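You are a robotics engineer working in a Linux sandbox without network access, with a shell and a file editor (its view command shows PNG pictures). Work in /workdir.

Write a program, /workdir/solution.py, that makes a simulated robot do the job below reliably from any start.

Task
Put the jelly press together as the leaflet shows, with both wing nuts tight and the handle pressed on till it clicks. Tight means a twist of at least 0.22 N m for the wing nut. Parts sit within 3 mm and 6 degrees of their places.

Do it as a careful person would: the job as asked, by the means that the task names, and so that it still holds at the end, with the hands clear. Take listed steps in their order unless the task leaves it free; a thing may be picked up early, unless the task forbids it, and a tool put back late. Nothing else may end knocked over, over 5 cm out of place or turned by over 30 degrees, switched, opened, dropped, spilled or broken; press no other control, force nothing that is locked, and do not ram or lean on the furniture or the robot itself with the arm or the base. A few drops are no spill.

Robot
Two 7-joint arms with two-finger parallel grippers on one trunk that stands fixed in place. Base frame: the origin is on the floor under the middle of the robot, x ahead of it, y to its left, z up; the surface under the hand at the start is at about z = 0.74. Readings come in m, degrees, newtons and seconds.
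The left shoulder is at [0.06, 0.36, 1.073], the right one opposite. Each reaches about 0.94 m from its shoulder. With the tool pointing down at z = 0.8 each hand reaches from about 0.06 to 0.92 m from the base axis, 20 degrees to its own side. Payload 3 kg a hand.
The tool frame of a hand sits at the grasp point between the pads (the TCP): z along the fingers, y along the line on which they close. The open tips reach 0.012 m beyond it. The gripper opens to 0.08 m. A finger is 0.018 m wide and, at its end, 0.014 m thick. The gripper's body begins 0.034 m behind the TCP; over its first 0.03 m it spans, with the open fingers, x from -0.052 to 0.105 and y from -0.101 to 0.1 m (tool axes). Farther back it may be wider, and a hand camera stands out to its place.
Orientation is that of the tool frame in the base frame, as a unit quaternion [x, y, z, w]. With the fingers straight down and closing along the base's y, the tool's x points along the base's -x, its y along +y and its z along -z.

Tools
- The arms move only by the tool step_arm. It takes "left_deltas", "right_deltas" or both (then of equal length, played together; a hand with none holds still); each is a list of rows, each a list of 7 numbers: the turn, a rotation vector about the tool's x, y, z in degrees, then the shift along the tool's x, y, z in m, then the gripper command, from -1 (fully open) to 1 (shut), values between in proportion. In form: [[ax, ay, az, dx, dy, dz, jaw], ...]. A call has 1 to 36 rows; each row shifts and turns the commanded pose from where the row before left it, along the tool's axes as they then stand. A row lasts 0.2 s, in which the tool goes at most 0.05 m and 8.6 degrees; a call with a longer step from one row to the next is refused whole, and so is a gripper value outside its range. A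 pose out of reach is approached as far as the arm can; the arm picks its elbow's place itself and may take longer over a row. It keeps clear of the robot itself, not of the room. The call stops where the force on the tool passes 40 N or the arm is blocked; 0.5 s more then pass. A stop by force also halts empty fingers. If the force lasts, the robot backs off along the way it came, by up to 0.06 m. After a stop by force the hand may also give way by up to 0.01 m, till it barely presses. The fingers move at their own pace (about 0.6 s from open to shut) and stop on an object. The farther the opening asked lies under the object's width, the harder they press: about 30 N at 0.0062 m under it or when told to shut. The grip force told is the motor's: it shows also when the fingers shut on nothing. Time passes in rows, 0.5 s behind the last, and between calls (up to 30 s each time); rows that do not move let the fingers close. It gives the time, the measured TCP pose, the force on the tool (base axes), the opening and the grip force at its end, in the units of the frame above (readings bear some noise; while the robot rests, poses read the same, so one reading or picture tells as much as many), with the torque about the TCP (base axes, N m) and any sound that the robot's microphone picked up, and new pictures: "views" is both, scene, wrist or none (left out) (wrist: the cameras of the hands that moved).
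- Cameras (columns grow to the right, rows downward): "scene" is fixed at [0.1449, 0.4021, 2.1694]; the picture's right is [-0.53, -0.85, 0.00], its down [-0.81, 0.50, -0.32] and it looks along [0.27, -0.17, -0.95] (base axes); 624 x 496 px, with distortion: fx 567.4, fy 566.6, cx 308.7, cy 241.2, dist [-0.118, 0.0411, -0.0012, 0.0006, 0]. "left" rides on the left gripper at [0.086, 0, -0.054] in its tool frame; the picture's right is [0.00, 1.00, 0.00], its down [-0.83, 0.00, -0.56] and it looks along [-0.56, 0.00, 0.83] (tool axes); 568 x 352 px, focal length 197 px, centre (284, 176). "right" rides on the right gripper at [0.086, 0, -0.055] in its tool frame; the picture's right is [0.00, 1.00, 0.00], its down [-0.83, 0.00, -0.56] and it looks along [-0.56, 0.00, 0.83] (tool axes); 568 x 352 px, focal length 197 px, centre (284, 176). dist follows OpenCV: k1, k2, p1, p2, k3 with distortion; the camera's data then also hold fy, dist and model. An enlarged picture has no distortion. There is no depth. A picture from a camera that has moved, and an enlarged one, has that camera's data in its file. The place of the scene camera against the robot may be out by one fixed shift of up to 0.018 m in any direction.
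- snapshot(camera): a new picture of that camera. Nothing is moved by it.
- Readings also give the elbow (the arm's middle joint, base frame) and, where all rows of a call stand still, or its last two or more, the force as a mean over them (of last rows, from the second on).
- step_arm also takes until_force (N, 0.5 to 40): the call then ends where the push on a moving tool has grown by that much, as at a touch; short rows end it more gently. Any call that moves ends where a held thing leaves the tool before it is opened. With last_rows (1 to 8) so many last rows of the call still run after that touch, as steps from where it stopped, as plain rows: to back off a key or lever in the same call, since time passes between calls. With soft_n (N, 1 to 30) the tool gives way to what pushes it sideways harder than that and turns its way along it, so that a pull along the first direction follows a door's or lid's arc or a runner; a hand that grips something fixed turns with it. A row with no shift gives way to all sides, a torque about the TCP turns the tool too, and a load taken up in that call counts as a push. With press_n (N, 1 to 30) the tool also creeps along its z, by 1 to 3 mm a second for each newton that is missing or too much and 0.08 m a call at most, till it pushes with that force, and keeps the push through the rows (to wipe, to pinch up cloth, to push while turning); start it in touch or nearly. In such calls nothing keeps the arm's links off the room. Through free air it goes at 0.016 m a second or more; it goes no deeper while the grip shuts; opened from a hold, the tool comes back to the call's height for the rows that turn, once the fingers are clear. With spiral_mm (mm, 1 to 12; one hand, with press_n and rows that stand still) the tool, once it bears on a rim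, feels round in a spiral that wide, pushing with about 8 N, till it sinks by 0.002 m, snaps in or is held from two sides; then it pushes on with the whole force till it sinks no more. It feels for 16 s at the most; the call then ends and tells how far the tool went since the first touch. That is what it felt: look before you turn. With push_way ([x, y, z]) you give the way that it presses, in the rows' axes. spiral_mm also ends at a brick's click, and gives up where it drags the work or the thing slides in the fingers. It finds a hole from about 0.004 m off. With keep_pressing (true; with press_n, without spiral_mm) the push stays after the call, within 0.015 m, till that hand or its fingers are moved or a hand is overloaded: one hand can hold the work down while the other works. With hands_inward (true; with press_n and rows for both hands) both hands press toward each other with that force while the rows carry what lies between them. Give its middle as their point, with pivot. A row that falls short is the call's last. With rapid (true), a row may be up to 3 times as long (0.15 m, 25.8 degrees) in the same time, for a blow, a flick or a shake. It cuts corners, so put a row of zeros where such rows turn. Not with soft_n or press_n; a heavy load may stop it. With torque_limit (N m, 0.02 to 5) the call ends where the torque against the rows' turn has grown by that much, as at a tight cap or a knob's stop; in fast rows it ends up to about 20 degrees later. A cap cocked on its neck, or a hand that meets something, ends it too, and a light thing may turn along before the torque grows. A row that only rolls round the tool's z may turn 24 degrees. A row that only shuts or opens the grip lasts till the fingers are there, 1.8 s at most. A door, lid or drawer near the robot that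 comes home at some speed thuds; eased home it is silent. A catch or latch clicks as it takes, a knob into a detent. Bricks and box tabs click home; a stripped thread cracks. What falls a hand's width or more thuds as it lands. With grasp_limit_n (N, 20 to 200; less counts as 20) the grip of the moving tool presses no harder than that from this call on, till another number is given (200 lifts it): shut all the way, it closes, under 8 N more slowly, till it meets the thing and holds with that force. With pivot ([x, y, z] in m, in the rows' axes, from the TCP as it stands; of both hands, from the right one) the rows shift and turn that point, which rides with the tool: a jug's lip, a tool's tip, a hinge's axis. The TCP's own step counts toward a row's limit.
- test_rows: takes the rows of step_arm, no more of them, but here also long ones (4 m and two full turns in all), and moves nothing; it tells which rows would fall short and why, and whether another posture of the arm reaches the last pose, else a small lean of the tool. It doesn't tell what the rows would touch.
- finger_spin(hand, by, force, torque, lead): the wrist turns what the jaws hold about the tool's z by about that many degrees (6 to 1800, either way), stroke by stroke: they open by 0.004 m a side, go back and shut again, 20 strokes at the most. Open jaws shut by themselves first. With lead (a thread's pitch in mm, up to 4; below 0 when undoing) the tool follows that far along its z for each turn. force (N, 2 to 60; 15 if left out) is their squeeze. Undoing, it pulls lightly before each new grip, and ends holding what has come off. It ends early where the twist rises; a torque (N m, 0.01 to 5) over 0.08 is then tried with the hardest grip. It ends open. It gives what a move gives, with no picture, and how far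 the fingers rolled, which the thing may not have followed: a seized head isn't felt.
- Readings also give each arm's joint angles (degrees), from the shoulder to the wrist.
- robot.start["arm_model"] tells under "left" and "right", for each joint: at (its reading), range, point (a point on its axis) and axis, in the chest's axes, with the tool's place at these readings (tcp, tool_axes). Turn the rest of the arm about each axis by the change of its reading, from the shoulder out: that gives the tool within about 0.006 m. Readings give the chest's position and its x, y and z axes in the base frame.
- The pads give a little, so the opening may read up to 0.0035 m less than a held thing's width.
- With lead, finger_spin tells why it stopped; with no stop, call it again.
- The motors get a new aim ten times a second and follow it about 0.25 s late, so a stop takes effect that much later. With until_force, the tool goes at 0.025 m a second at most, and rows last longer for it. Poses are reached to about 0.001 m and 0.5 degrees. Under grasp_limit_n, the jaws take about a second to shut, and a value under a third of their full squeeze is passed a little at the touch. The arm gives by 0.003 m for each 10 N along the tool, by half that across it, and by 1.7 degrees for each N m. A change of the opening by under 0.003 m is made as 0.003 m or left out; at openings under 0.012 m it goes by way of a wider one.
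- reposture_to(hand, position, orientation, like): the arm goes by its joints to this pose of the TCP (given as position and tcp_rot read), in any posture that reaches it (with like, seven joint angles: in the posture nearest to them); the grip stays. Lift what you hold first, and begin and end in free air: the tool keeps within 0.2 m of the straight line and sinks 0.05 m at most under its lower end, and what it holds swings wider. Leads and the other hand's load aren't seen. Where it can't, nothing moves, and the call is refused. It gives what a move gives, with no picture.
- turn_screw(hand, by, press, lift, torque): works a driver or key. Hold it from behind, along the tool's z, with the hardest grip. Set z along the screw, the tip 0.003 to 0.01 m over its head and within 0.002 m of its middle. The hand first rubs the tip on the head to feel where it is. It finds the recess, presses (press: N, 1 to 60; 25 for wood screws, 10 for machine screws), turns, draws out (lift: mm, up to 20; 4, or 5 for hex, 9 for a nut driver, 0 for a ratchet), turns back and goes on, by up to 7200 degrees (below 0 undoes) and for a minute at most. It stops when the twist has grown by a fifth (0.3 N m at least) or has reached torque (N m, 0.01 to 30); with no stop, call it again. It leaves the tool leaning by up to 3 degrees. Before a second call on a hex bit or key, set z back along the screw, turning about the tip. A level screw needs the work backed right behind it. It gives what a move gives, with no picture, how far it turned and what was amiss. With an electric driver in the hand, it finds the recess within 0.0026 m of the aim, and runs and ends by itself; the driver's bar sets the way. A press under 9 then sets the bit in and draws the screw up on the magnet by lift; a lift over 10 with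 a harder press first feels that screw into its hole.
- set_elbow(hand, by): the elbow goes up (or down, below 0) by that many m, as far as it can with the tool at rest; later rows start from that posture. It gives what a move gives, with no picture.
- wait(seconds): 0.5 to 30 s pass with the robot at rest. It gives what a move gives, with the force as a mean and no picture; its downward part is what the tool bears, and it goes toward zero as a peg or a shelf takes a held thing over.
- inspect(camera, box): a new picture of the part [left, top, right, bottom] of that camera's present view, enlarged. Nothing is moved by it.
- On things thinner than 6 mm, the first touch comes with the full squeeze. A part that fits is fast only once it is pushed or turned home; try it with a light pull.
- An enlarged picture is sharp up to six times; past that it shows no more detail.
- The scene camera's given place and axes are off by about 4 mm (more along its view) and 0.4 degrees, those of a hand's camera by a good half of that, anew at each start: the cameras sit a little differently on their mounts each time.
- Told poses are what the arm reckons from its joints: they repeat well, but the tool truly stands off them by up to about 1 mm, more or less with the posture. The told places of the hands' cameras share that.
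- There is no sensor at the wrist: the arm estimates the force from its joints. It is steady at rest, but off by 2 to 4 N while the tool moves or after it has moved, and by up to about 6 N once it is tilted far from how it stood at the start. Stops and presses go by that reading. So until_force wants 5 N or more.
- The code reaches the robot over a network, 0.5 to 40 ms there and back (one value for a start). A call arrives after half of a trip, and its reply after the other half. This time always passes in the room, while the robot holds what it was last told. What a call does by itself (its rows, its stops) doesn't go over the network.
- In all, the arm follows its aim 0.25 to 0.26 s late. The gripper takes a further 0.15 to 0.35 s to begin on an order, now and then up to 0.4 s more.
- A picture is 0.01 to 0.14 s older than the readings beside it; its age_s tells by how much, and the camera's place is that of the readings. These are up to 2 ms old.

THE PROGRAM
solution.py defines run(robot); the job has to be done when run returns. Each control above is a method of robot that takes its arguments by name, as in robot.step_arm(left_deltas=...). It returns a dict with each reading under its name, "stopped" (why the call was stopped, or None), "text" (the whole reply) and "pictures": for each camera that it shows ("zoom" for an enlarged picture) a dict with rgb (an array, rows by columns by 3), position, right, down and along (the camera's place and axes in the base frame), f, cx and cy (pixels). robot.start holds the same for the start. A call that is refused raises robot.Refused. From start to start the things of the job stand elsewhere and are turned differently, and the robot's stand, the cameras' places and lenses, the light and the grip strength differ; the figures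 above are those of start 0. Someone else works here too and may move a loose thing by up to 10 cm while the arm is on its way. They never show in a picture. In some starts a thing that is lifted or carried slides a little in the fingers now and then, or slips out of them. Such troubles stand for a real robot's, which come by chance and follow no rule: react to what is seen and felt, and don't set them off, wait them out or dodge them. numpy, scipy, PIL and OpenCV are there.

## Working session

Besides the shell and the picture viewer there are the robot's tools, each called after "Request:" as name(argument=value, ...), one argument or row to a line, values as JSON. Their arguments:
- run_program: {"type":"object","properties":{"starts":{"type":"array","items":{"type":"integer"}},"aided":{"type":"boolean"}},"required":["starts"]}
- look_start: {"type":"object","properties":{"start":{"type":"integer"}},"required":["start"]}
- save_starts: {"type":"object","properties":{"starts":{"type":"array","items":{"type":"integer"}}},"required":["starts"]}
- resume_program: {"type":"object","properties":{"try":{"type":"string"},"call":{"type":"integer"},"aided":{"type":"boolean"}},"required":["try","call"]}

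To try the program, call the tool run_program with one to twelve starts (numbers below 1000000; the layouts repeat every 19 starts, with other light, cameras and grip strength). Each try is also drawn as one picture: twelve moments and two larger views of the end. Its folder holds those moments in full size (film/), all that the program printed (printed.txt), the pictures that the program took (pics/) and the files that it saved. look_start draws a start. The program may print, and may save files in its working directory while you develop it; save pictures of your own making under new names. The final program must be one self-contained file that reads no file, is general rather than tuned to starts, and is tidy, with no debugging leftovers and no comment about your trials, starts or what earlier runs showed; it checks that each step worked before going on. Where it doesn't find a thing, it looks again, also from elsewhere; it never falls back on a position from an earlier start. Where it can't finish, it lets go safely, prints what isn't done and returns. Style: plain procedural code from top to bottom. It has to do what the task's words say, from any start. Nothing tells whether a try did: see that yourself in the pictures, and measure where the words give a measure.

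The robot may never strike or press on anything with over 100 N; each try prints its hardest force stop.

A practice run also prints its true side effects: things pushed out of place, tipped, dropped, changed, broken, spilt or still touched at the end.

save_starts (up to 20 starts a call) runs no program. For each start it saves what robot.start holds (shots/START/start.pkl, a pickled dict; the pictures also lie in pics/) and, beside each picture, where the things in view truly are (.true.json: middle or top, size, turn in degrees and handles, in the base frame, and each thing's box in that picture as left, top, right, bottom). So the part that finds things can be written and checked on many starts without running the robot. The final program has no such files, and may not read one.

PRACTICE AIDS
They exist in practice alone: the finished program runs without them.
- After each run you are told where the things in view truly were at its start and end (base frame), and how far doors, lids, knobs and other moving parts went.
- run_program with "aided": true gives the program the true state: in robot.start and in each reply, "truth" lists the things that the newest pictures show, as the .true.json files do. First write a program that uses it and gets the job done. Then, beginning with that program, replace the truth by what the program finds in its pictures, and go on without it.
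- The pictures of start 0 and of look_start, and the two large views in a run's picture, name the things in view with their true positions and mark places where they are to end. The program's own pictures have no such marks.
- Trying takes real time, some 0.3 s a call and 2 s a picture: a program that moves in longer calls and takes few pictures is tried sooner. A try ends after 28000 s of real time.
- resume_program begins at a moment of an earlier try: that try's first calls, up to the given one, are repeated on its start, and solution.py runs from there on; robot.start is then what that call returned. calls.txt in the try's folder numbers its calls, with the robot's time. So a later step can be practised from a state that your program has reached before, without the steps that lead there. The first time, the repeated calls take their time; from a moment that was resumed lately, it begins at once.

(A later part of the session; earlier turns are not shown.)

```bash
cd /workdir; grep -E "DROP|SETBACK|PLAN|FAILED|hunt" runs/040_start2/log.txt | cut -c1-150 | awk '$1<1470' | grep -iE "stave" | tail -80; cat parts/l_steps.py
```

```text
 120 DROP stave early [0.4652 -0.2063 0.9378 h-169 t150]
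 124 SETBACK the stave slipped out of the fingers
 146 hunt stave 18.16 0.92 [0.4692 -0.2282 0.7714 h18 t103] 142 144 146
 146 PLAN stave 4.48 right 29.00 1.06 True [0.3936 -0.1577 0.8394 h-169 t150]
 155 DROP stave early [0.3932 -0.1579 0.9572 h-168 t150]
 159 SETBACK the stave slipped out of the fingers
 181 hunt stave 18.49 0.95 [0.4691 -0.2280 0.7715 h18 t103] 177 179 181
 187 hunt stave 15.76 0.89 [0.3936 -0.1557 0.7612 h-168 t15] 183 185 187
 187 PLAN stave 4.96 left 29.00 0.64 True [0.4060 -0.2184 0.8391 h-169 t165]
 199 DROP stave early [0.4045 -0.2172 0.9688 h-169 t165]
 203 SETBACK the stave slipped out of the fingers
 227 hunt stave 6.11 0.46 [0.3141 0.5297 0.7630 h180 t89] 223 225 227
 235 hunt stave 11.98 0.76 [0.3935 -0.1551 0.7612 h12 t17] 231 233 235
 241 hunt stave 17.45 0.93 [0.4692 -0.2281 0.7718 h18 t103] 237 239 241
 247 hunt stave 7.58 0.45 [0.3819 -0.1700 0.8397 h19 t122] 243 245 247
 253 hunt stave 7.25 0.52 [0.4014 -0.2122 0.7753 h-175 t82] 249 251 253
 275 hunt stave 10.53 0.77 [0.3936 -0.1566 0.7611 h11 t17] 271 273 275
 281 hunt stave 20.43 0.95 [0.4689 -0.2289 0.7723 h18 t103] 277 279 281
 287 hunt stave 8.71 0.39 [0.3025 -0.2032 0.7351 h175 t88] 283 285 287
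 293 hunt stave 9.20 0.42 [0.3029 -0.2143 0.7358 h-177 t91] 289 291 293
 316 hunt stave 13.37 0.77 [0.3946 -0.1557 0.7611 h11 t17] 312 314 316
 322 hunt stave 18.06 0.91 [0.4698 -0.2278 0.7721 h18 t103] 318 320 322
 328 hunt stave 6.84 0.51 [0.3990 -0.1574 0.7576 h-159 t15] 324 326 328
 334 hunt stave 5.07 0.57 [0.4059 -0.2192 0.7742 h-168 t83] 330 332 334
 334 PLAN stave 5.02 left 29.00 0.64 True [0.4533 -0.1454 0.8392 h11 t165]
 356 PLAN stave 8.68 right 8.00 2.14 True [0.4924 -0.2991 0.7643 h-72 t152]
 379 PLAN stave 2.28 left 8.00 0.00 True [0.4398 -0.0835 0.8371 h101 t180]
 402 PLAN stave 2.47 left 8.00 0.00 True [0.3804 -0.0959 0.8375 h101 t180]
 421 PLAN stave 2.62 left 8.00 0.14 True [0.4279 -0.0237 0.8398 h101 t165]
 441 PLAN stave 2.48 left 8.00 0.00 True [0.3684 -0.0342 0.8382 h101 t180]
 460 PLAN stave 17.91 left 31.42 5.30 False [0.3905 -0.1360 0.8410 h-154 t170]
 472 PLAN stave 11.91 left 31.42 5.30 False [0.5353 0.4207 1.0161 h176 t170]
 480 PLAN stave 0.32 left 8.00 0.00 True [0.5532 0.4071 0.8290 h-169 t163]
 483 PLAN stave 14.14 left 8.00 2.14 False [0.6026 0.4163 0.7634 h-169 t165]
 502 PLAN stave 0.45 left 8.00 0.00 True [0.5351 0.3788 0.8290 h101 t163]
 507 PLAN stave 27.13 left 13.60 3.56 False [0.5351 0.3675 0.7674 h-82 t150]
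 527 PLAN stave 12.93 left 8.00 2.14 False [0.5300 0.4770 0.7634 h90 t165]
 547 PLAN stave 0.45 left 8.00 0.00 True [0.5351 0.3788 0.8290 h101 t163]
 552 PLAN stave 27.14 left 13.60 3.56 False [0.5356 0.3575 0.7674 h-79 t150]
 572 PLAN stave 12.93 left 8.00 2.14 False [0.5300 0.4770 0.7634 h90 t165]
 592 PLAN stave 0.45 left 8.00 0.00 True [0.5351 0.3788 0.8290 h101 t163]
 597 PLAN stave 27.13 left 13.60 3.56 False [0.5339 0.3723 0.7674 h-79 t150]
 617 PLAN stave 12.93 left 8.00 2.14 False [0.5300 0.4770 0.7634 h90 t165]
 637 PLAN stave 0.45 left 8.00 0.00 True [0.5351 0.3788 0.8290 h101 t163]
 642 PLAN stave 27.13 left 13.60 3.56 False [0.5336 0.3693 0.7674 h-80 t150]
 662 PLAN stave 12.93 left 8.00 2.14 False [0.5300 0.4770 0.7634 h90 t165]
 682 PLAN stave 0.45 left 8.00 0.00 True [0.5351 0.3788 0.8290 h101 t163]
 687 PLAN stave 27.14 left 13.60 3.56 False [0.5350 0.3675 0.7674 h-79 t150]
 707 PLAN stave 12.93 left 8.00 2.14 False [0.5300 0.4770 0.7634 h90 t165]
 727 PLAN stave 0.45 left 8.00 0.00 True [0.5351 0.3788 0.8290 h101 t163]
 732 PLAN stave 27.14 left 13.60 3.56 False [0.5345 0.3667 0.7674 h-79 t150]
 752 PLAN stave 12.93 left 8.00 2.14 False [0.5300 0.4770 0.7634 h90 t165]
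 772 PLAN stave 0.45 left 8.00 0.00 True [0.5351 0.3788 0.8290 h101 t163]
 777 PLAN stave 25.99 left 13.60 3.14 False [0.5338 0.3738 0.7664 h101 t165]
 795 FAILED stave
 799 PLAN stave 12.85 left 8.00 2.14 False [0.5675 0.4670 0.7634 h60 t165]
 819 PLAN stave 0.55 left 8.00 0.00 True [0.5351 0.3788 0.8290 h101 t163]
 824 PLAN stave 26.11 left 13.60 3.14 False [0.5330 0.3749 0.7664 h101 t165]
 842 PLAN stave 12.85 left 8.00 2.14 False [0.5675 0.4670 0.7634 h60 t165]
 862 PLAN stave 0.55 left 8.00 0.00 True [0.5351 0.3788 0.8290 h101 t163]
 867 PLAN stave 27.24 left 13.60 3.56 False [0.5349 0.3667 0.7674 h-79 t150]
 887 PLAN stave 13.03 left 8.00 2.14 False [0.5300 0.4770 0.7634 h90 t165]
 907 PLAN stave 0.55 left 8.00 0.00 True [0.5351 0.3788 0.8290 h101 t163]
 912 PLAN stave 26.12 left 13.60 3.14 False [0.5324 0.3751 0.7664 h100 t165]
 930 PLAN stave 12.85 left 8.00 2.14 False [0.5675 0.4670 0.7634 h60 t165]
 950 PLAN stave 0.55 left 8.00 0.00 True [0.5351 0.3788 0.8290 h101 t163]
 955 PLAN stave 27.24 left 13.60 3.56 False [0.5341 0.3701 0.7674 h-78 t150]
 975 PLAN stave 13.03 left 8.00 2.14 False [0.5300 0.4770 0.7634 h90 t165]
 995 PLAN stave 0.55 left 8.00 0.00 True [0.5351 0.3788 0.8290 h101 t163]
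1000 PLAN stave 26.12 left 13.60 3.14 False [0.5324 0.3736 0.7664 h100 t165]
1018 PLAN stave 12.85 left 8.00 2.14 False [0.5675 0.4670 0.7634 h60 t165]
1038 PLAN stave 0.55 left 8.00 0.00 True [0.5351 0.3788 0.8290 h101 t163]
1043 PLAN stave 27.24 left 13.60 3.56 False [0.5345 0.3701 0.7674 h-78 t150]
1063 PLAN stave 13.03 left 8.00 2.14 False [0.5300 0.4770 0.7634 h90 t165]
1083 PLAN stave 0.55 left 8.00 0.00 True [0.5351 0.3788 0.8290 h101 t163]
1088 PLAN stave 27.23 left 13.60 3.56 False [0.5331 0.3710 0.7674 h-79 t150]
1108 PLAN stave 13.03 left 8.00 2.14 False [0.5300 0.4770 0.7634 h90 t165]
1128 PLAN stave 0.55 left 8.00 0.00 True [0.5351 0.3788 0.8290 h101 t163]
1133 PLAN stave 27.24 left 13.60 3.56 False [0.5365 0.3586 0.7674 h-79 t150]
1153 FAILED stave


# ---------------------------------------------------------------- the job

def begin(robot):
    job = SimpleNamespace(robot=robot, now=dict(robot.start), things=make_things(), outline=None, sounds=[],
                          mishaps=(Setback, robot.Refused, ValueError, cv2.error),
                          goal=(None, None), failures=[], arms=[make_arm(robot.start, side) for side in ("left", "right")])
    for arm in job.arms:
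        arm.lens = make_view(robot.start["pictures"][arm.side], np.eye(4), np.eye(4), 0.08)
        arm.lens.camera = inverse(tool_pose(job, arm)) @ arm.lens.camera
        arm.lens.eye = arm.lens.camera[:3, 3]
    return job


def leaflet_steps(job):
    """The parts and their places, in the leaflet's order."""
    base, = named(job, "base")
    steps = [("cup", shift(0, -0.118, 0.010), ("base",)), ("pan", shift(z=0.064), ("base",))]
    steps += [("stave", turn(z=angle) @ shift(0.047, 0, 0.080), ("pan",)) for angle in (0, 180, 45, 135, 225, 315, 90, 270)]
    steps += [("hoop", shift(z=0.144), ("stave",)), ("ram", shift(z=0.080), ("stave", "hoop")), ("beam", shift(z=0.198), ("base",))]
    steps += [("nut", shift(x, 0, 0.214), ("base", "beam")) for x in (-0.095, 0.095)] + [("handle", shift(z=0.249), ("beam",))]
    return [(name, make_place(base, seat, guides, named(job, name)[0].kind)) for name, seat, guides in steps]


def recover(job, name):
    """Backs the hands off and looks over the table again."""
    for arm in job.arms:
        if tool_pose(job, arm)[2, 3] < 1.05:
            slide_to(job, arm, shift(z=0.04) @ tool_pose(job, arm), 0.01)
    survey(job, named(job, "base", name))


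def fitted(job, name, place):
    """The part that sits in a place, if there is one. A nut or the handle that is found there isn't pulled at again."""
    for thing in named(job, name):
        if name in FASTENERS and thing.found and is_loose(job, thing):
            seen = inverse(pose_of(place)) @ thing.pose
            if np.linalg.norm(seen[:2, 3]) < 0.005 and abs(seen[2, 3]) < 0.01 and tilt(seen) < 8:
                settle(job, thing, place)
        if thing.host is place.host and np.allclose(thing.seat[:2, 3], place.seat[:2, 3], atol=0.005):
            return thing
    return None


def next_carry(job, name, place):
    held = next((arm.load for arm in job.arms if arm.load), None)
    loose = [held] if held else [thing for thing in named(job, name) if thing.found and thing.host is not place.host][:3]
    if not loose or not place.host.found:
        job.failures += [job.goal] * 2  # a whole survey has failed
        raise Setback(f"the {name if place.host.found else 'base'} isn't in sight")
    carry = min([plan(job, thing, place) for thing in loose], key=lambda carry: carry.cost)
    if held and (carry.cost == np.inf or held.kind.name != name):
        carry = way_down(job, held)
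    elif not held and carry.cost > 4 * CARRY_COST:
        carry = make_room(job, loose[0], place, carry)
    if carry.cost == np.inf:
        raise Setback(f"no hand can bring the {name} to its place")
    say("PLAN", name, carry.cost, carry.arm.side, carry.grasp.width * 1000, carry.grasp.cost, carry.place is place, carry.start)  #DEV
    return carry


def do_step(job, name, place):
    """Brings a part to its place, by as many carries as it takes, and makes it fast. Tells whether that worked."""
    lost = False
    job.sounds, job.failures = [], []
    for _ in range(24):
        try:
            if lost:
                recover(job, name)
            lost = False
            checkpoint(job)  #DEV
            if not fitted(job, name, place):
                carry = next_carry(job, name, place)
                if (carry.arm.load or take(job, carry)) and put(job, carry) and carry.place.host and not carry.thing.host:
                    check_seat(job, carry)
            part = fitted(job, name, place)
            if part:
                checkpoint(job)  #DEV
                if name == "nut":
                    tighten(job, part, place)
                if name == "handle":
                    press_home(job, part, place)
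                return True
        except job.mishaps as setback:
            print(f"Looking again: {setback}.")
            say("SETBACK", str(setback))  #DEV
            lost = True
            job.failures.append(job.goal)  # other ways get their turn
            for arm in job.arms:
                if arm.load:
                    arm.grasp.final = False
            if len(job.failures) >= 12:
                break
    return False


def clear_away(job):
    """Puts down what a hand still holds, and parks both hands."""
    for arm in sorted(job.arms, key=lambda arm: -tool_pose(job, arm)[2, 3]):
        try:
            if arm.load:
                carry = way_down(job, arm.load)
                if carry.cost < np.inf:
                    put(job, carry)
            travel_alone(job, arm, arm.park, True)
        except job.mishaps as setback:
            print(f"While clearing away: {setback}.")


def assemble(job):
    steps = leaflet_steps(job)
    steps = [step for k, step in enumerate(steps) if not fitted(job, *step) or k == getattr(job, "redo", None)]  #DEV
    while steps and do_step(job, *steps[0]):
        steps.pop(0)
    clear_away(job)
    print("Not done: " + ", ".join(name for name, _ in steps) if steps else "The press is put together.")


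def run(robot):
    job = begin(robot)
    try:
        for arm in job.arms:
            rise(job, arm, 1.17 - tool_pose(job, arm)[2, 3])
        survey(job, job.things)
    except job.mishaps as setback:
        print(f"The first look was cut short: {setback}.")
    assemble(job)
```

```bash
cd /workdir; awk '$1>=455 && $1<=600' runs/040_start2/log.txt | cut -c1-190 | head -70; cat parts/f_kinds.py
```

```text
 455   load 0.90 (-0.3 -0.3 0.0 0.1 0.1 0.1)
 455   place 0.94 (0.4 0.3 0.0 -0.0 -0.0 0.0)
 456   above (0.8 -0.3 -0.4 0.1 -0.0 -0.3)
 457   down (0.5 -0.1 -0.6 0.1 0.2 -0.3) (-1.3 -0.6 5.0)
 460   place 0.90 (-0.2 -0.2 0.0 -0.0 0.0 0.0)
 460   seated 0.93 (-0.1 0.4 0.8 0.2 0.0 0.3)
 460 PLAN stave 17.91 left 31.42 5.30 False [0.3905 -0.1360 0.8410 h-154 t170]
 463 look_at stave 0.79 0.77 (-1.3 -0.1 1.5 0.1 0.6 -0.4)
 463   again 0.79 0.77 (-1.3 -0.1 1.5 0.1 0.6 -0.4)
 466   between 0.76 (0.1 0.3 -0.6 -0.1 0.3 0.4)
 467 gripped stave 31.42 30.80 (1.0 -1.2 -0.8 0.3 0.3 -0.1)
 472   load 0.94 (1.0 -3.7 3.6 -8.7 -0.6 -0.6)
 472 PLAN stave 11.91 left 31.42 5.30 False [0.5353 0.4207 1.0161 h176 t170]
 474   load 0.91 (0.5 -0.6 -0.2 -0.2 -0.1 -0.0)
 477   above (0.1 0.2 0.2 0.2 -0.1 0.3)
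 478   down (0.6 -0.2 -1.0 0.2 -0.1 0.3) (0.4 1.0 0.6)
 480 PLAN stave 0.32 left 8.00 0.00 True [0.5532 0.4071 0.8290 h-169 t163]
 483 look_at stave 1.15 0.56 (0.0 9.6 2.4 0.0 -0.5 1.6)
 483   again 1.69 0.95 (0.5 -1.4 1.1 0.3 -106.3 -144.4)
 483 PLAN stave 14.14 left 8.00 2.14 False [0.6026 0.4163 0.7634 h-169 t165]
 487 look_at stave 1.77 0.99 (0.3 -0.0 0.4 0.0 0.0 -0.0)
 490   between 0.94 (-0.0 0.0 0.3 -0.1 -0.0 -0.0)
 491 gripped stave 8.00 7.60 (0.0 0.8 0.1 0.0 -0.2 0.0)
 496   load 0.94 (2.5 -0.6 -0.4 -0.1 0.2 -0.0)
 499   above (0.1 0.5 0.3 0.2 0.1 -0.2)
 500   down (-0.6 0.3 -0.4 0.2 0.2 0.0) (-3.8 -0.4 -0.8)
 502 PLAN stave 0.45 left 8.00 0.00 True [0.5351 0.3788 0.8290 h101 t163]
 507 look_at stave 0.91 0.30 (0.8 12.0 3.8 -0.1 2.0 -6.7)
 507   leaning 0.41 (3.7 1.5 -0.3 0.8 -0.3 -2.4)
 507   again 1.75 0.98 (0.2 4.2 2.8 3.6 106.1 144.0)
 507 PLAN stave 27.13 left 13.60 3.56 False [0.5351 0.3675 0.7674 h-82 t150]
 512 look_at stave 1.77 0.97 (2.2 -0.9 0.4 -0.0 0.0 0.0)
 512   leaning 0.99 (2.2 -1.3 0.5 -1.0 0.0 0.0)
 515   between 0.94 (-0.1 -0.0 -0.4 0.2 0.0 0.1)
 516 gripped stave 13.60 13.20 (0.2 -0.1 0.1 0.1 -0.0 0.2)
 521   load 0.96 (1.2 -0.9 0.8 -0.1 -0.5 0.2)
 524   above (-0.8 0.2 -0.5 -0.3 -0.0 0.1)
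 525   down (-0.2 0.4 -0.8 -0.2 -0.1 0.1) (0.0 1.7 0.3)
 527 PLAN stave 12.93 left 8.00 2.14 False [0.5300 0.4770 0.7634 h90 t165]
 533 look_at stave 1.67 0.94 (-0.2 -0.4 -0.5 -0.0 -0.2 -0.0)
 533   leaning 0.94 (-0.2 -0.5 -0.2 -0.4 -0.2 -0.1)
 536   between 0.93 (0.2 -0.3 -0.5 0.2 0.0 -0.1)
 537 gripped stave 8.00 7.60 (0.1 0.1 -0.6 -0.2 0.2 0.0)
 541   load 0.87 (-3.1 -1.0 -0.5 -0.4 -0.1 0.2)
 544   above (0.2 0.3 0.1 0.1 -0.0 0.0)
 545   down (0.8 0.4 -0.1 -0.0 -0.1 -0.0) (-1.8 -0.1 -3.8)
 547 PLAN stave 0.45 left 8.00 0.00 True [0.5351 0.3788 0.8290 h101 t163]
 552 look_at stave 0.65 0.29 (1.1 -3.1 -1.2 -0.0 1.5 -4.8)
 552   leaning 0.37 (-0.7 -1.8 -1.5 0.9 2.0 -0.0)
 552   again 1.72 0.96 (2.8 13.6 5.9 -0.6 -106.6 -144.7)
 552 PLAN stave 27.14 left 13.60 3.56 False [0.5356 0.3575 0.7674 h-79 t150]
 557 look_at stave 1.80 1.00 (2.1 -0.8 0.3 -0.0 0.0 -0.0)
 560   between 0.95 (-0.2 0.2 -0.5 -0.4 -0.0 0.0)
 561 gripped stave 13.60 13.20 (-0.3 -0.7 -0.7 0.1 0.3 0.1)
 566   load 0.96 (1.2 -0.7 0.3 0.1 0.2 0.2)
 569   above (0.1 -0.3 -0.6 -0.1 0.1 -0.1)
 570   down (0.2 0.2 -0.2 -0.2 0.0 -0.0) (-1.1 2.1 1.8)
 572 PLAN stave 12.93 left 8.00 2.14 False [0.5300 0.4770 0.7634 h90 t165]
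 578 look_at stave 1.69 0.96 (0.1 -0.4 0.2 -0.0 -0.1 -0.0)
 581   between 0.91 (-0.1 -0.3 -0.1 -0.1 0.0 -0.1)
 582 gripped stave 8.00 7.60 (0.0 0.4 -0.3 0.1 0.0 -0.2)
 586   load 0.82 (-2.2 -0.8 -0.9 0.2 -0.0 -0.0)
 589   above (0.3 -0.8 0.2 0.2 -0.1 -0.0)
 590   down (0.7 -0.5 -0.1 -0.3 -0.1 0.2) (-3.0 -0.2 -3.3)
 592 PLAN stave 0.45 left 8.00 0.00 True [0.5351 0.3788 0.8290 h101 t163]
 597 look_at stave 1.04 0.42 (1.3 9.8 2.6 0.0 -0.4 1.3)
 597   again 1.73 0.96 (1.8 -0.6 1.4 -0.3 -106.5 -144.6)
 597 PLAN stave 27.13 left 13.60 3.56 False [0.5339 0.3723 0.7674 h-79 t150]


# ---------------------------------------------------------------- the kinds of things, and how to hold them

X, Y, Z = np.eye(3)


def leans(most, least=0):
    return [lean for lean in range(-most, most + 1, 15) if abs(lean) >= least]


def make_grasp(pose, point, width, opening, cost, lying=0, final=True, blind=False, nudge=(0, 0, 0), give=0.005):
    """A pose of the tool in a thing's frame, with the point between the pads.

    lying: what it costs more unless the thing is upright. final: whether it will do for fitting the thing.
    blind: whether the thing then hides its seat from the camera. give: by how much the width may fall short.
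    nudge: a way in which the fingers slide till their edges bear on the thing."""
    return SimpleNamespace(pose=pose, point=point, width=width, opening=opening, cost=cost, lying=lying, final=final,
                           blind=blind, nudge=np.array(nudge), give=give)


def pinches(point, up, closing, width, cover, angles, gap=6, cost=0, **traits):
    """Grasps of a point (mm) from the side called up, leaning by some angles about the line on which the fingers close.

    The fingers' ends pass the point by cover, and stand off by gap a side before they shut."""
    grasps = []
    for lean in angles:
        behind = 12 * math.cos(math.radians(lean)) + 9 * abs(math.sin(math.radians(lean))) - cover
        pose = frame((point + behind * up) * MM, np.c_[np.cross(up, closing), closing, -up]) @ turn(y=lean)
        grasps.append(make_grasp(pose, np.array(point) * MM, width * MM, (width + 2 * gap) * MM, cost + (lean / 40) ** 2, **traits))
    return grasps


def cup_grasps():
    """By the rim, or by the bottom where it is upside down."""
    return pinches((0, 0, 36), Z, X, 54, 10, leans(90)) + pinches((0, 0, 10), -Z, X, 54, 10, leans(60), cost=2, final=False)


def pan_grasps():
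    """By the spout, with the fingers' edges against the wall, which keeps the heavy pan from drooping."""
    grasps = []
    for lean in leans(30):
        out = 73.8 + 9 * math.cos(math.radians(lean)) + 12 * abs(math.sin(math.radians(lean)))
        for way, blind in ((X, True), (-X, False)):
            grasps += pinches((0, -out, 12), Z, way, 26.4, 8, [lean], cost=abs(lean) / 8 + 4 * blind, blind=blind, nudge=Y)
    return grasps


def stave_grasps():
    """By the top. A lying one across its width or its thickness, at a slant so that it can be stood up."""
    grasps = pinches((0, 0, 75), Z, X, 8, 7, leans(90), gap=5) + pinches((0, 0, 75), Z, Y, 29, 7, leans(90), gap=5, cost=0.5)
    for way in (1, -1):
        grasps += pinches((0, 0, 70), X, way * Y, 29, 4, leans(60), cost=2) + pinches((0, 0, 75), Y, way * X, 8, 5, leans(60), cost=2)
        for height, cost in ((30, 3), (7, 5)):
            grasps += pinches((0, 0, height), X, way * Y, 29, 4, leans(30), cost=cost, final=False)
            grasps += pinches((0, 0, height), Y, way * X, 13.6, 2, leans(30), cost=cost, final=False)
    return grasps


def ram_grasps():
    """By the end of the stem, from the side where it lies."""
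    grasps = pinches((0, 0, 88), Z, X, 24, 9, leans(90))
    for way in (X, -X):
        grasps += pinches((0, 0, 78), apply(turn(x=-18), Y), way, 24, 7, leans(45), cost=2, final=False)
    return grasps


def beam_grasps():
    """By the square head or the boss, with both posts in the camera's sight. Other ways only to bring it nearer."""
    grasps = pinches((0, 0, 58), Z, Y, 9, 4, leans(45), cost=2, lying=20, final=False)
    for lean in leans(90):
        grasps += pinches((0, 0, 58), Z, X, 9, 4, [lean], lying=20, final=abs(lean) <= 45)
        if abs(lean) >= 30:
            grasps += pinches((0, 0, 22), Z, X, 28, 5.5, [lean], cost=1, nudge=-Z / 2, final=abs(lean) <= 45)
    grasps += pinches((0, 0, -9), -Z, X, 12.7, 6, leans(90, 45), cost=2, final=False)
    return grasps + [grasp for x in (-28, 28) for way in (Z, -Z)
                     for grasp in pinches((x, 0, 8), Y, way, 16, 8, leans(30), cost=4, final=False)]


def nut_grasps():
    """By the wing tips from the top. A lying one end to end, or by the wing tips, also where it has rolled or tipped."""
    grasps = pinches((0, 0, 15), Z, X, 41.6, 9, [0])
    for way in (1, -1):
        grasps += pinches((0, 0, 8), Y, way * Z, 16, 6.5, leans(45), gap=9, cost=4, final=False)
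        grasps += pinches((0, 5.5, 15), -Z, way * X, 41.6, 5, (25 * way, 50 * way), cost=2, final=False)
        for lie, cover, cost in ((turn(), 7, 1), (turn(z=16), 7, 2), (turn(z=-16), 7, 2), (turn(x=-34), 4, 2)):
            grasps += pinches((0, 0, 15), *apply(lie, [Y, way * X]), 41.6, cover, (-50, -40, -25, 0, 25, 40, 50),
                              cost=cost, final=False)
    return grasps


def handle_grasps():
    """By the hub, with the bar askew so that it doesn't hide the spindle. Other ways to bring it nearer or roll it over."""
    grasps = []
    for angle in (0, -24, 24):
        grasps += pinches((0, 0, 18), Z, apply(turn(z=angle), Y), 28, 10, leans(45), final=angle != 0)
        for way in (Y, -Y):
            grasps += pinches((44, 0, 20), *apply(turn(x=angle), [Z, way]), 12.8, 7, leans(45), gap=8, cost=2, final=False)
    for angle, way in itertools.product((63, -63), (Y, -Y)):
        grasps += pinches((44, 0, 20), *apply(turn(x=angle), [Z, way]), 12.8, 4, leans(15), gap=4, cost=4, final=False)
    return grasps + pinches((0, 0, 5), -Z, X, 28, 6, leans(90), cost=2, final=False)


def make_kind(name, shape, colour, rests, grasps=(), twins=2, fit=(0, 0, 0), play=(0.0005, 0.1, 0.1), lookalikes=(), upsets=()):
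    """rests: how it can lie, and at which turns to look for it. upsets: more of them, for after a fall.

    twins: in how many turns about its z it looks alike.
    fit: how far (mm) over its seat it begins to go in, is let go, and is held for a look.
    play: how far its height and its tilts may be off those of a rest. lookalikes: moves that change its look only a little."""
    return SimpleNamespace(name=name, shape=shape, colour=colour, rests=rests, grasps=grasps, play=play, fit=np.array(fit) * MM,
                           twins=np.array([turn(z=360 * k / twins) for k in range(twins)]), lookalikes=lookalikes,
                           upsets=list(upsets))


def make_kinds():
    level, half, whole = np.eye(4), range(0, 180, 10), range(0, 360, 10)

    def aside(height, angle=90):
        return shift(z=height * MM) @ turn(x=angle)

    kinds = [make_kind("leaflet", leaflet_shape(), "paper", []),
             make_kind("base", base_shape(), "green", [(level, whole)]),
             make_kind("rack", rack_shape(), "wood", [(level, half)]),
             make_kind("rest", rest_shape(), "wood", [(level, half)]),
             make_kind("cup", cup_shape(), "blue", [(level, [0]), (aside(27), whole)],
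                       cup_grasps(), 24, (6, 0, 30), upsets=[(aside(46, 180), [0])]),
             make_kind("pan", pan_shape(), "grey", [(level, whole)], pan_grasps(), 1, (11, 9, 25),
                       lookalikes=[turn(z=angle) for angle in (22.5, *range(45, 360, 45))]),
             make_kind("stave", stave_shape(), "wood", [(shift(z=0.0068) @ turn(y=90), whole), (aside(14.5), whole)],
                       stave_grasps(), 2, (11, 0, 25), upsets=[(shift(z=0.011), half)]),
             make_kind("hoop", hoop_shape(), "black", [(level, range(0, 45, 9))],
                       [grasp for way in (X, -X) for grasp in pinches((53.1, 0, 13), Z, way, 3, 3.5, leans(45), gap=4)], 8, (20, 12, 35)),
             make_kind("ram", ram_shape(), "brown", [(level, [0]), (aside(37, 108), whole)],
                       ram_grasps(), 24, (84, 0, 100)),
             make_kind("beam", beam_shape(), "green",
                       [(aside(17), whole), (shift(z=0.018), half), (shift(z=0.030), half), (shift(z=0.019) @ turn(y=10), whole)],
                       beam_grasps(), 2, (26, 0, 40), (0.004, 5, 5)),
             make_kind("nut", nut_shape(), "brass", [(level, half), (aside(9), whole), (aside(14.3, 124), whole)],
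                       nut_grasps(), 2, (10, 4, 25), (0.0005, 2, 2), [turn(z=-16), turn(z=16)], [(aside(21.6, 180), half)]),
             make_kind("handle", handle_shape(), "red", [(level, half)], handle_grasps(), 2, (14, 0, 30),
                       upsets=[(aside(14) @ turn(z=7.5), whole), (aside(14) @ turn(z=-7.5), whole), (aside(28, 180), half)])]
    return {kind.name: kind for kind in kinds}
```

```bash
cd /workdir; cat parts/j_plan.py
```

```text
# ---------------------------------------------------------------- choosing arms and grasps

CARRY_COST = 6


def make_place(host, seat, guides=(), kind=None):
    """Where a thing is to go: a seat in a host's frame and the things that guide it in, or a pose on the table."""
    depth, drop, rise = kind.fit if kind else (0.0, 0.0005, 0.03)
    slack = 0.008 if kind and kind.name == "handle" else 0.003
    return SimpleNamespace(host=host, seat=seat, guides=guides, depth=depth, drop=drop, rise=rise, slack=slack)


def pose_of(place):
    return place.seat if place.host is None else place.host.pose @ place.seat


def grasp_costs(job, maps, kind, grasps, poses):
    """What it costs each arm to hold a thing with each grasp at rows of poses, and which pose of a row is cheapest.

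    Both by row, arm and grasp."""
    tools = np.array([poses @ grasp.pose for grasp in grasps])
    costs = np.full((len(job.arms), *tools.shape[:3]), np.inf)
    own = np.full(tools.shape[:3], np.inf)
    slants = np.degrees(np.arccos(np.clip(np.sum(poses[..., :3, 2] * poses[:, :1, :3, 2], -1), -1, 1)))
    for k, grasp in enumerate(grasps):
        usable = (tools[k, ..., 2, 2] < 0.1) & (np.abs(tools[k, ..., 2, 1]) < 0.46)
        fingers, body = carried(tools[k][usable], finger_points(grasp.opening)), carried(tools[k][usable], BODY)
        free = (headroom(maps[2], fingers) > -0.0005) & (headroom(maps[4], body) > 0.003)
        tight = 2.0 * (headroom(maps[6], fingers) < 0.0005) + 1.5 * (headroom(maps[20], body) < 0.005)
        own[k][usable] = np.where(free, tight, np.inf)
        level = 1 + tools[k, ..., 2, 2]
        own[k] += grasp.cost + grasp.lying * (poses[..., 2, 2] < 0.7) + slants / 10 + 2 * level + 3 * level ** 3
    low = tools[np.isfinite(own)]
    high = low.copy()
    high[:, 2, 3] = np.where(low[:, 2, 3] > 0.81, np.maximum(low[:, 2, 3] + kind.fit[2] + 0.025, 1.02), 0.92)
    for k, arm in enumerate(job.arms if len(low) else ()):
        angles, reached = solve(arm, low)
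        lifted, cleared = solve(arm, high, angles)
        spare = np.minimum(np.minimum(angles, lifted) - arm.limits[:, 0], arm.limits[:, 1] - np.maximum(angles, lifted))
        strain = np.maximum(0, 20 - spare[:, 1:].min(1)) / 10 + np.linalg.norm(low[:, :2, 3] - arm.shoulder[:2] - [0.45, 0], axis=1)
        strain += np.abs(angles[:, 6]) / 400 + np.abs(angles[:, 2]) / 20
        for failure in [goal for culprit, goal in job.failures if culprit is arm]:
            strain += 3 * np.exp(-np.sum(((low - failure)[:, :2] * [1.5, 1.5, 1.5, 15]) ** 2, (1, 2)))
        costs[k][np.isfinite(own)] = np.where(reached & cleared & (arm_room(maps, arm, angles) > 0), strain, np.inf)
    costs = (costs + own).transpose(2, 0, 1, 3)
    return costs.min(3), costs.argmin(3)


def hold_on(points):
    """The width of what lies between the pads, of points in the tool frame, and what a hold on that costs."""
    between = points[(np.abs(points[:, 0]) < 0.009) & (points[:, 2] < 0.012)]
    padded = between[np.abs(between[:, 2] - 0.001) < 0.007]
    if len(padded) < 20 or np.ptp(padded[:, 1]) < max(0.002, np.ptp(between[:, 1]) - 0.001):
        return 0.0, np.inf
    one, other = (padded[np.abs(padded[:, 1] - end) < 0.0007] for end in (padded[:, 1].min(), padded[:, 1].max()))
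    askew = np.linalg.norm((one[:, None] - other)[..., ::2], axis=2).min()
    return np.ptp(padded[:, 1]), 10 * askew / np.ptp(padded[:, 1])


def rough_grasps(job, maps, kind, pose):
    """The best few grasps of a thing as it now lies, also askew and off centre, for where the room allows none of its own."""
    heights, points, grasps = height_maps(job)[2], apply(pose, skin(kind.shape, 0.0012)), []
    spots = np.unique(carried(pose @ kind.twins, np.array([grasp.point for grasp in kind.grasps])).reshape(-1, 3).round(3), axis=0)
    ahead = heading(pose[:, np.argmin(np.abs(pose[2, :3]))])
    for spot in spots[::1 + len(spots) // 9]:
        near = points[np.linalg.norm(points - spot, axis=1) < 0.05]
        droop = 2000 * kind.shape.areas.sum() * np.linalg.norm((points.mean(0) - spot)[:2])
        for yaw, roll, lean in itertools.product(range(0, 360, 15), (0, -10, 10), range(-50, 51, 10)):
            tool = shift(*spot) @ turn(z=ahead + yaw) @ turn(x=roll) @ DOWN @ turn(y=lean)
            seen = apply(inverse(tool), near)
            across = np.append(seen[(np.abs(seen[:, 0]) < 0.012) & (seen[:, 2] < 0.012), 1], 0)
            tool, width = tool @ shift(y=(across.min() + across.max()) / 2), np.ptp(across)
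            for aside in (0, 0.034 - width / 2, width / 2 - 0.034) if width < 0.066 else ():
                gape, start = width + 0.012 + 2 * abs(aside), tool @ shift(y=aside)
                lift = shift(z=max(0, 0.002 - headroom(heights, apply(start, finger_points(gape)))))
                if headroom(maps[4], apply(lift @ start, BODY)) > 0.003:
                    held, cost = hold_on(apply(inverse(lift @ tool), near))
                    cost += 5 + (lean / 40) ** 2 + abs(roll) / 10 + abs(aside) * 80
                    if cost < 15:
                        grasps.append(make_grasp(inverse(pose) @ lift @ start, apply(inverse(pose), tool[:3, 3]), held, gape,
                                                 cost + droop, final=False, give=0.75 * held))
    costs = grasp_costs(job, maps, kind, grasps, pose[None, None])[0].min((0, 1)) if grasps else []
    return [grasps[k] for k in np.argsort(costs)[:30] if costs[k] < np.inf]


def free_spots(job, maps, kind):
    """Bare spots of the table where a thing can be put down, to the left, ahead and to the right."""
    bare = np.zeros(maps[2].shape, np.uint8)
    cv2.fillConvexPoly(bare, ((job.outline - MAP_CORNER) / CELL).astype(np.int32), 1)
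    room = cv2.distanceTransform(bare & (maps[2] < TABLE + 0.001), cv2.DIST_L2, 3) * CELL
    room -= np.linalg.norm(kind.shape.points[:, :2], axis=1).max()
    y, x = np.indices(room.shape) * CELL + MAP_CORNER[::-1, None, None]
    spots = []
    for side in (0.33, 0, -0.33):
        best = np.argmax(np.minimum(room, 0.1) - 0.25 * np.hypot(x - 0.5, y - side) - (room < 0.02))
        spots.append((x.flat[best], y.flat[best]))
    return spots


def relay_places(job, maps, thing):
    """Places where a thing can wait to be taken with another grasp or by the other arm."""
    kind = thing.kind
    if kind.name == "stave":
        rack, = named(job, "rack")
        empty = [seat for seat in RACK_SEATS if not any(other.seat is seat and other.host is rack for other in job.things)]
        places = [make_place(rack, seat, ("rack",), kind) for seat in empty]
    else:
        places = []
    for rest, yaws in (kind.rests + kind.upsets)[:2] + thing.rests:
        places += [make_place(None, shift(x, y, TABLE) @ turn(z=yaw) @ rest)
                   for x, y in free_spots(job, maps, kind) for yaw in yaws[::3]]
    return places


def landings(kind, pose):
    """The poses in which a thing may be let go on the table. A nut or the handle rights itself from a slant."""
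    slants = {"nut": (0, 15, -15, 25, -25), "handle": (0, 18, -18, 36, -36)}.get(kind.name, (0,))
    poses = np.array([pose @ twin @ turn(x=slant) for slant in slants for twin in kind.twins])
    poses[[tilt(other) > max(tilt(pose), 20) + 19 for other in poses]] = pose
    poses[:, 2, 3] += apply(pose, kind.shape.points)[:, 2].min() - carried(poses, kind.shape.points)[..., 2].min(1)
    return poses


def as_it_is(thing):
    """The rests of a thing that keeps its present slant."""
    return [(raised(frame((0, 0, 0), thing.pose[:3, :3]), thing.shape.points, 0), range(0, 360, 10))]


def plan(job, thing, place):
    """The first carry on the cheapest way of a thing to its place, with up to two halts. With no place, to any halt."""
    kind, maps = thing.kind, height_maps(job, thing)
    holder = next((arm for arm in job.arms if arm.load is thing), None)
    pose, grasps = raised(thing.pose, kind.shape.points, TABLE), kind.grasps
    ends = np.array([pose @ kind.twins, (shift(z=place.drop) @ pose_of(place) if place else pose) @ kind.twins])
    if holder:
        grasps = grasps + [SimpleNamespace(**{**vars(holder.grasp), "pose": inverse(holder.grip)})]
    elif not thing.host and grasp_costs(job, maps, kind, grasps, ends[:1])[0].min() > 8:
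        grasps = grasps + rough_grasps(job, maps, kind, pose)
        thing.rests = as_it_is(thing)
    (source, target), (source_twin, target_twin) = grasp_costs(job, maps, kind, grasps, ends)
    target[:, [not (place and grasp.final) for grasp in grasps]] = np.inf
    if holder:
        source[:] = np.inf
        source[[arm is holder for arm in job.arms], -1] = 0
    places, totals, poses, choices = [place], (source + target)[None], ends[1:], target_twin[None]
    if totals.min() > CARRY_COST + 3:
        halts = relay_places(job, maps, thing)
        arrivals = np.array([landings(kind, pose_of(halt)) for halt in halts])
        arrive, arrive_twin = grasp_costs(job, maps, kind, grasps, arrivals)
        leave = grasp_costs(job, maps, kind, grasps, arrivals[:, :len(kind.twins)])[0]
        onward = (leave + target).min((1, 2)) + CARRY_COST
        onward = np.minimum(onward, ((leave[:, None] + arrive).min((2, 3)) + onward + CARRY_COST).min(1))
        places, poses, choices = places + halts, [*poses, *arrivals], np.vstack([choices, arrive_twin])
        totals = np.vstack([totals, source + arrive + (onward[:, None, None] if place else 0)])
    where, who, how = np.unravel_index(np.argmin(totals), totals.shape)
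    if totals.min() == np.inf:
        return SimpleNamespace(cost=np.inf)
    return SimpleNamespace(cost=totals.min(), thing=thing, arm=job.arms[who], grasp=grasps[how], place=places[where],
                           start=ends[0][source_twin[who, how]] @ grasps[how].pose,
                           twin=inverse(shift(z=places[where].drop) @ pose_of(places[where])) @ poses[where][choices[where, who, how]])


def make_room(job, thing, place, carry):
    """The carry given, or one that takes another part out of the way if that is worth it."""
    for other in job.things:
        if other is thing or other.host or not other.found or not other.kind.grasps or apart(other.pose, thing.pose)[0] > 0.25:
            continue
        pose, other.pose = other.pose, None
        eased = plan(job, thing, place).cost
        other.pose = pose
        if eased + CARRY_COST < carry.cost:
            aside = plan(job, other, None)
            aside.cost += eased + CARRY_COST
            carry = min(carry, aside, key=lambda carry: carry.cost)
    return carry


def way_down(job, thing):
    """A carry of a held thing to any halt, at its present slant if no other is in reach."""
    carry = plan(job, thing, None)
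    if carry.cost == np.inf:
        thing.rests = as_it_is(thing)
        carry = plan(job, thing, None)
    return carry
```

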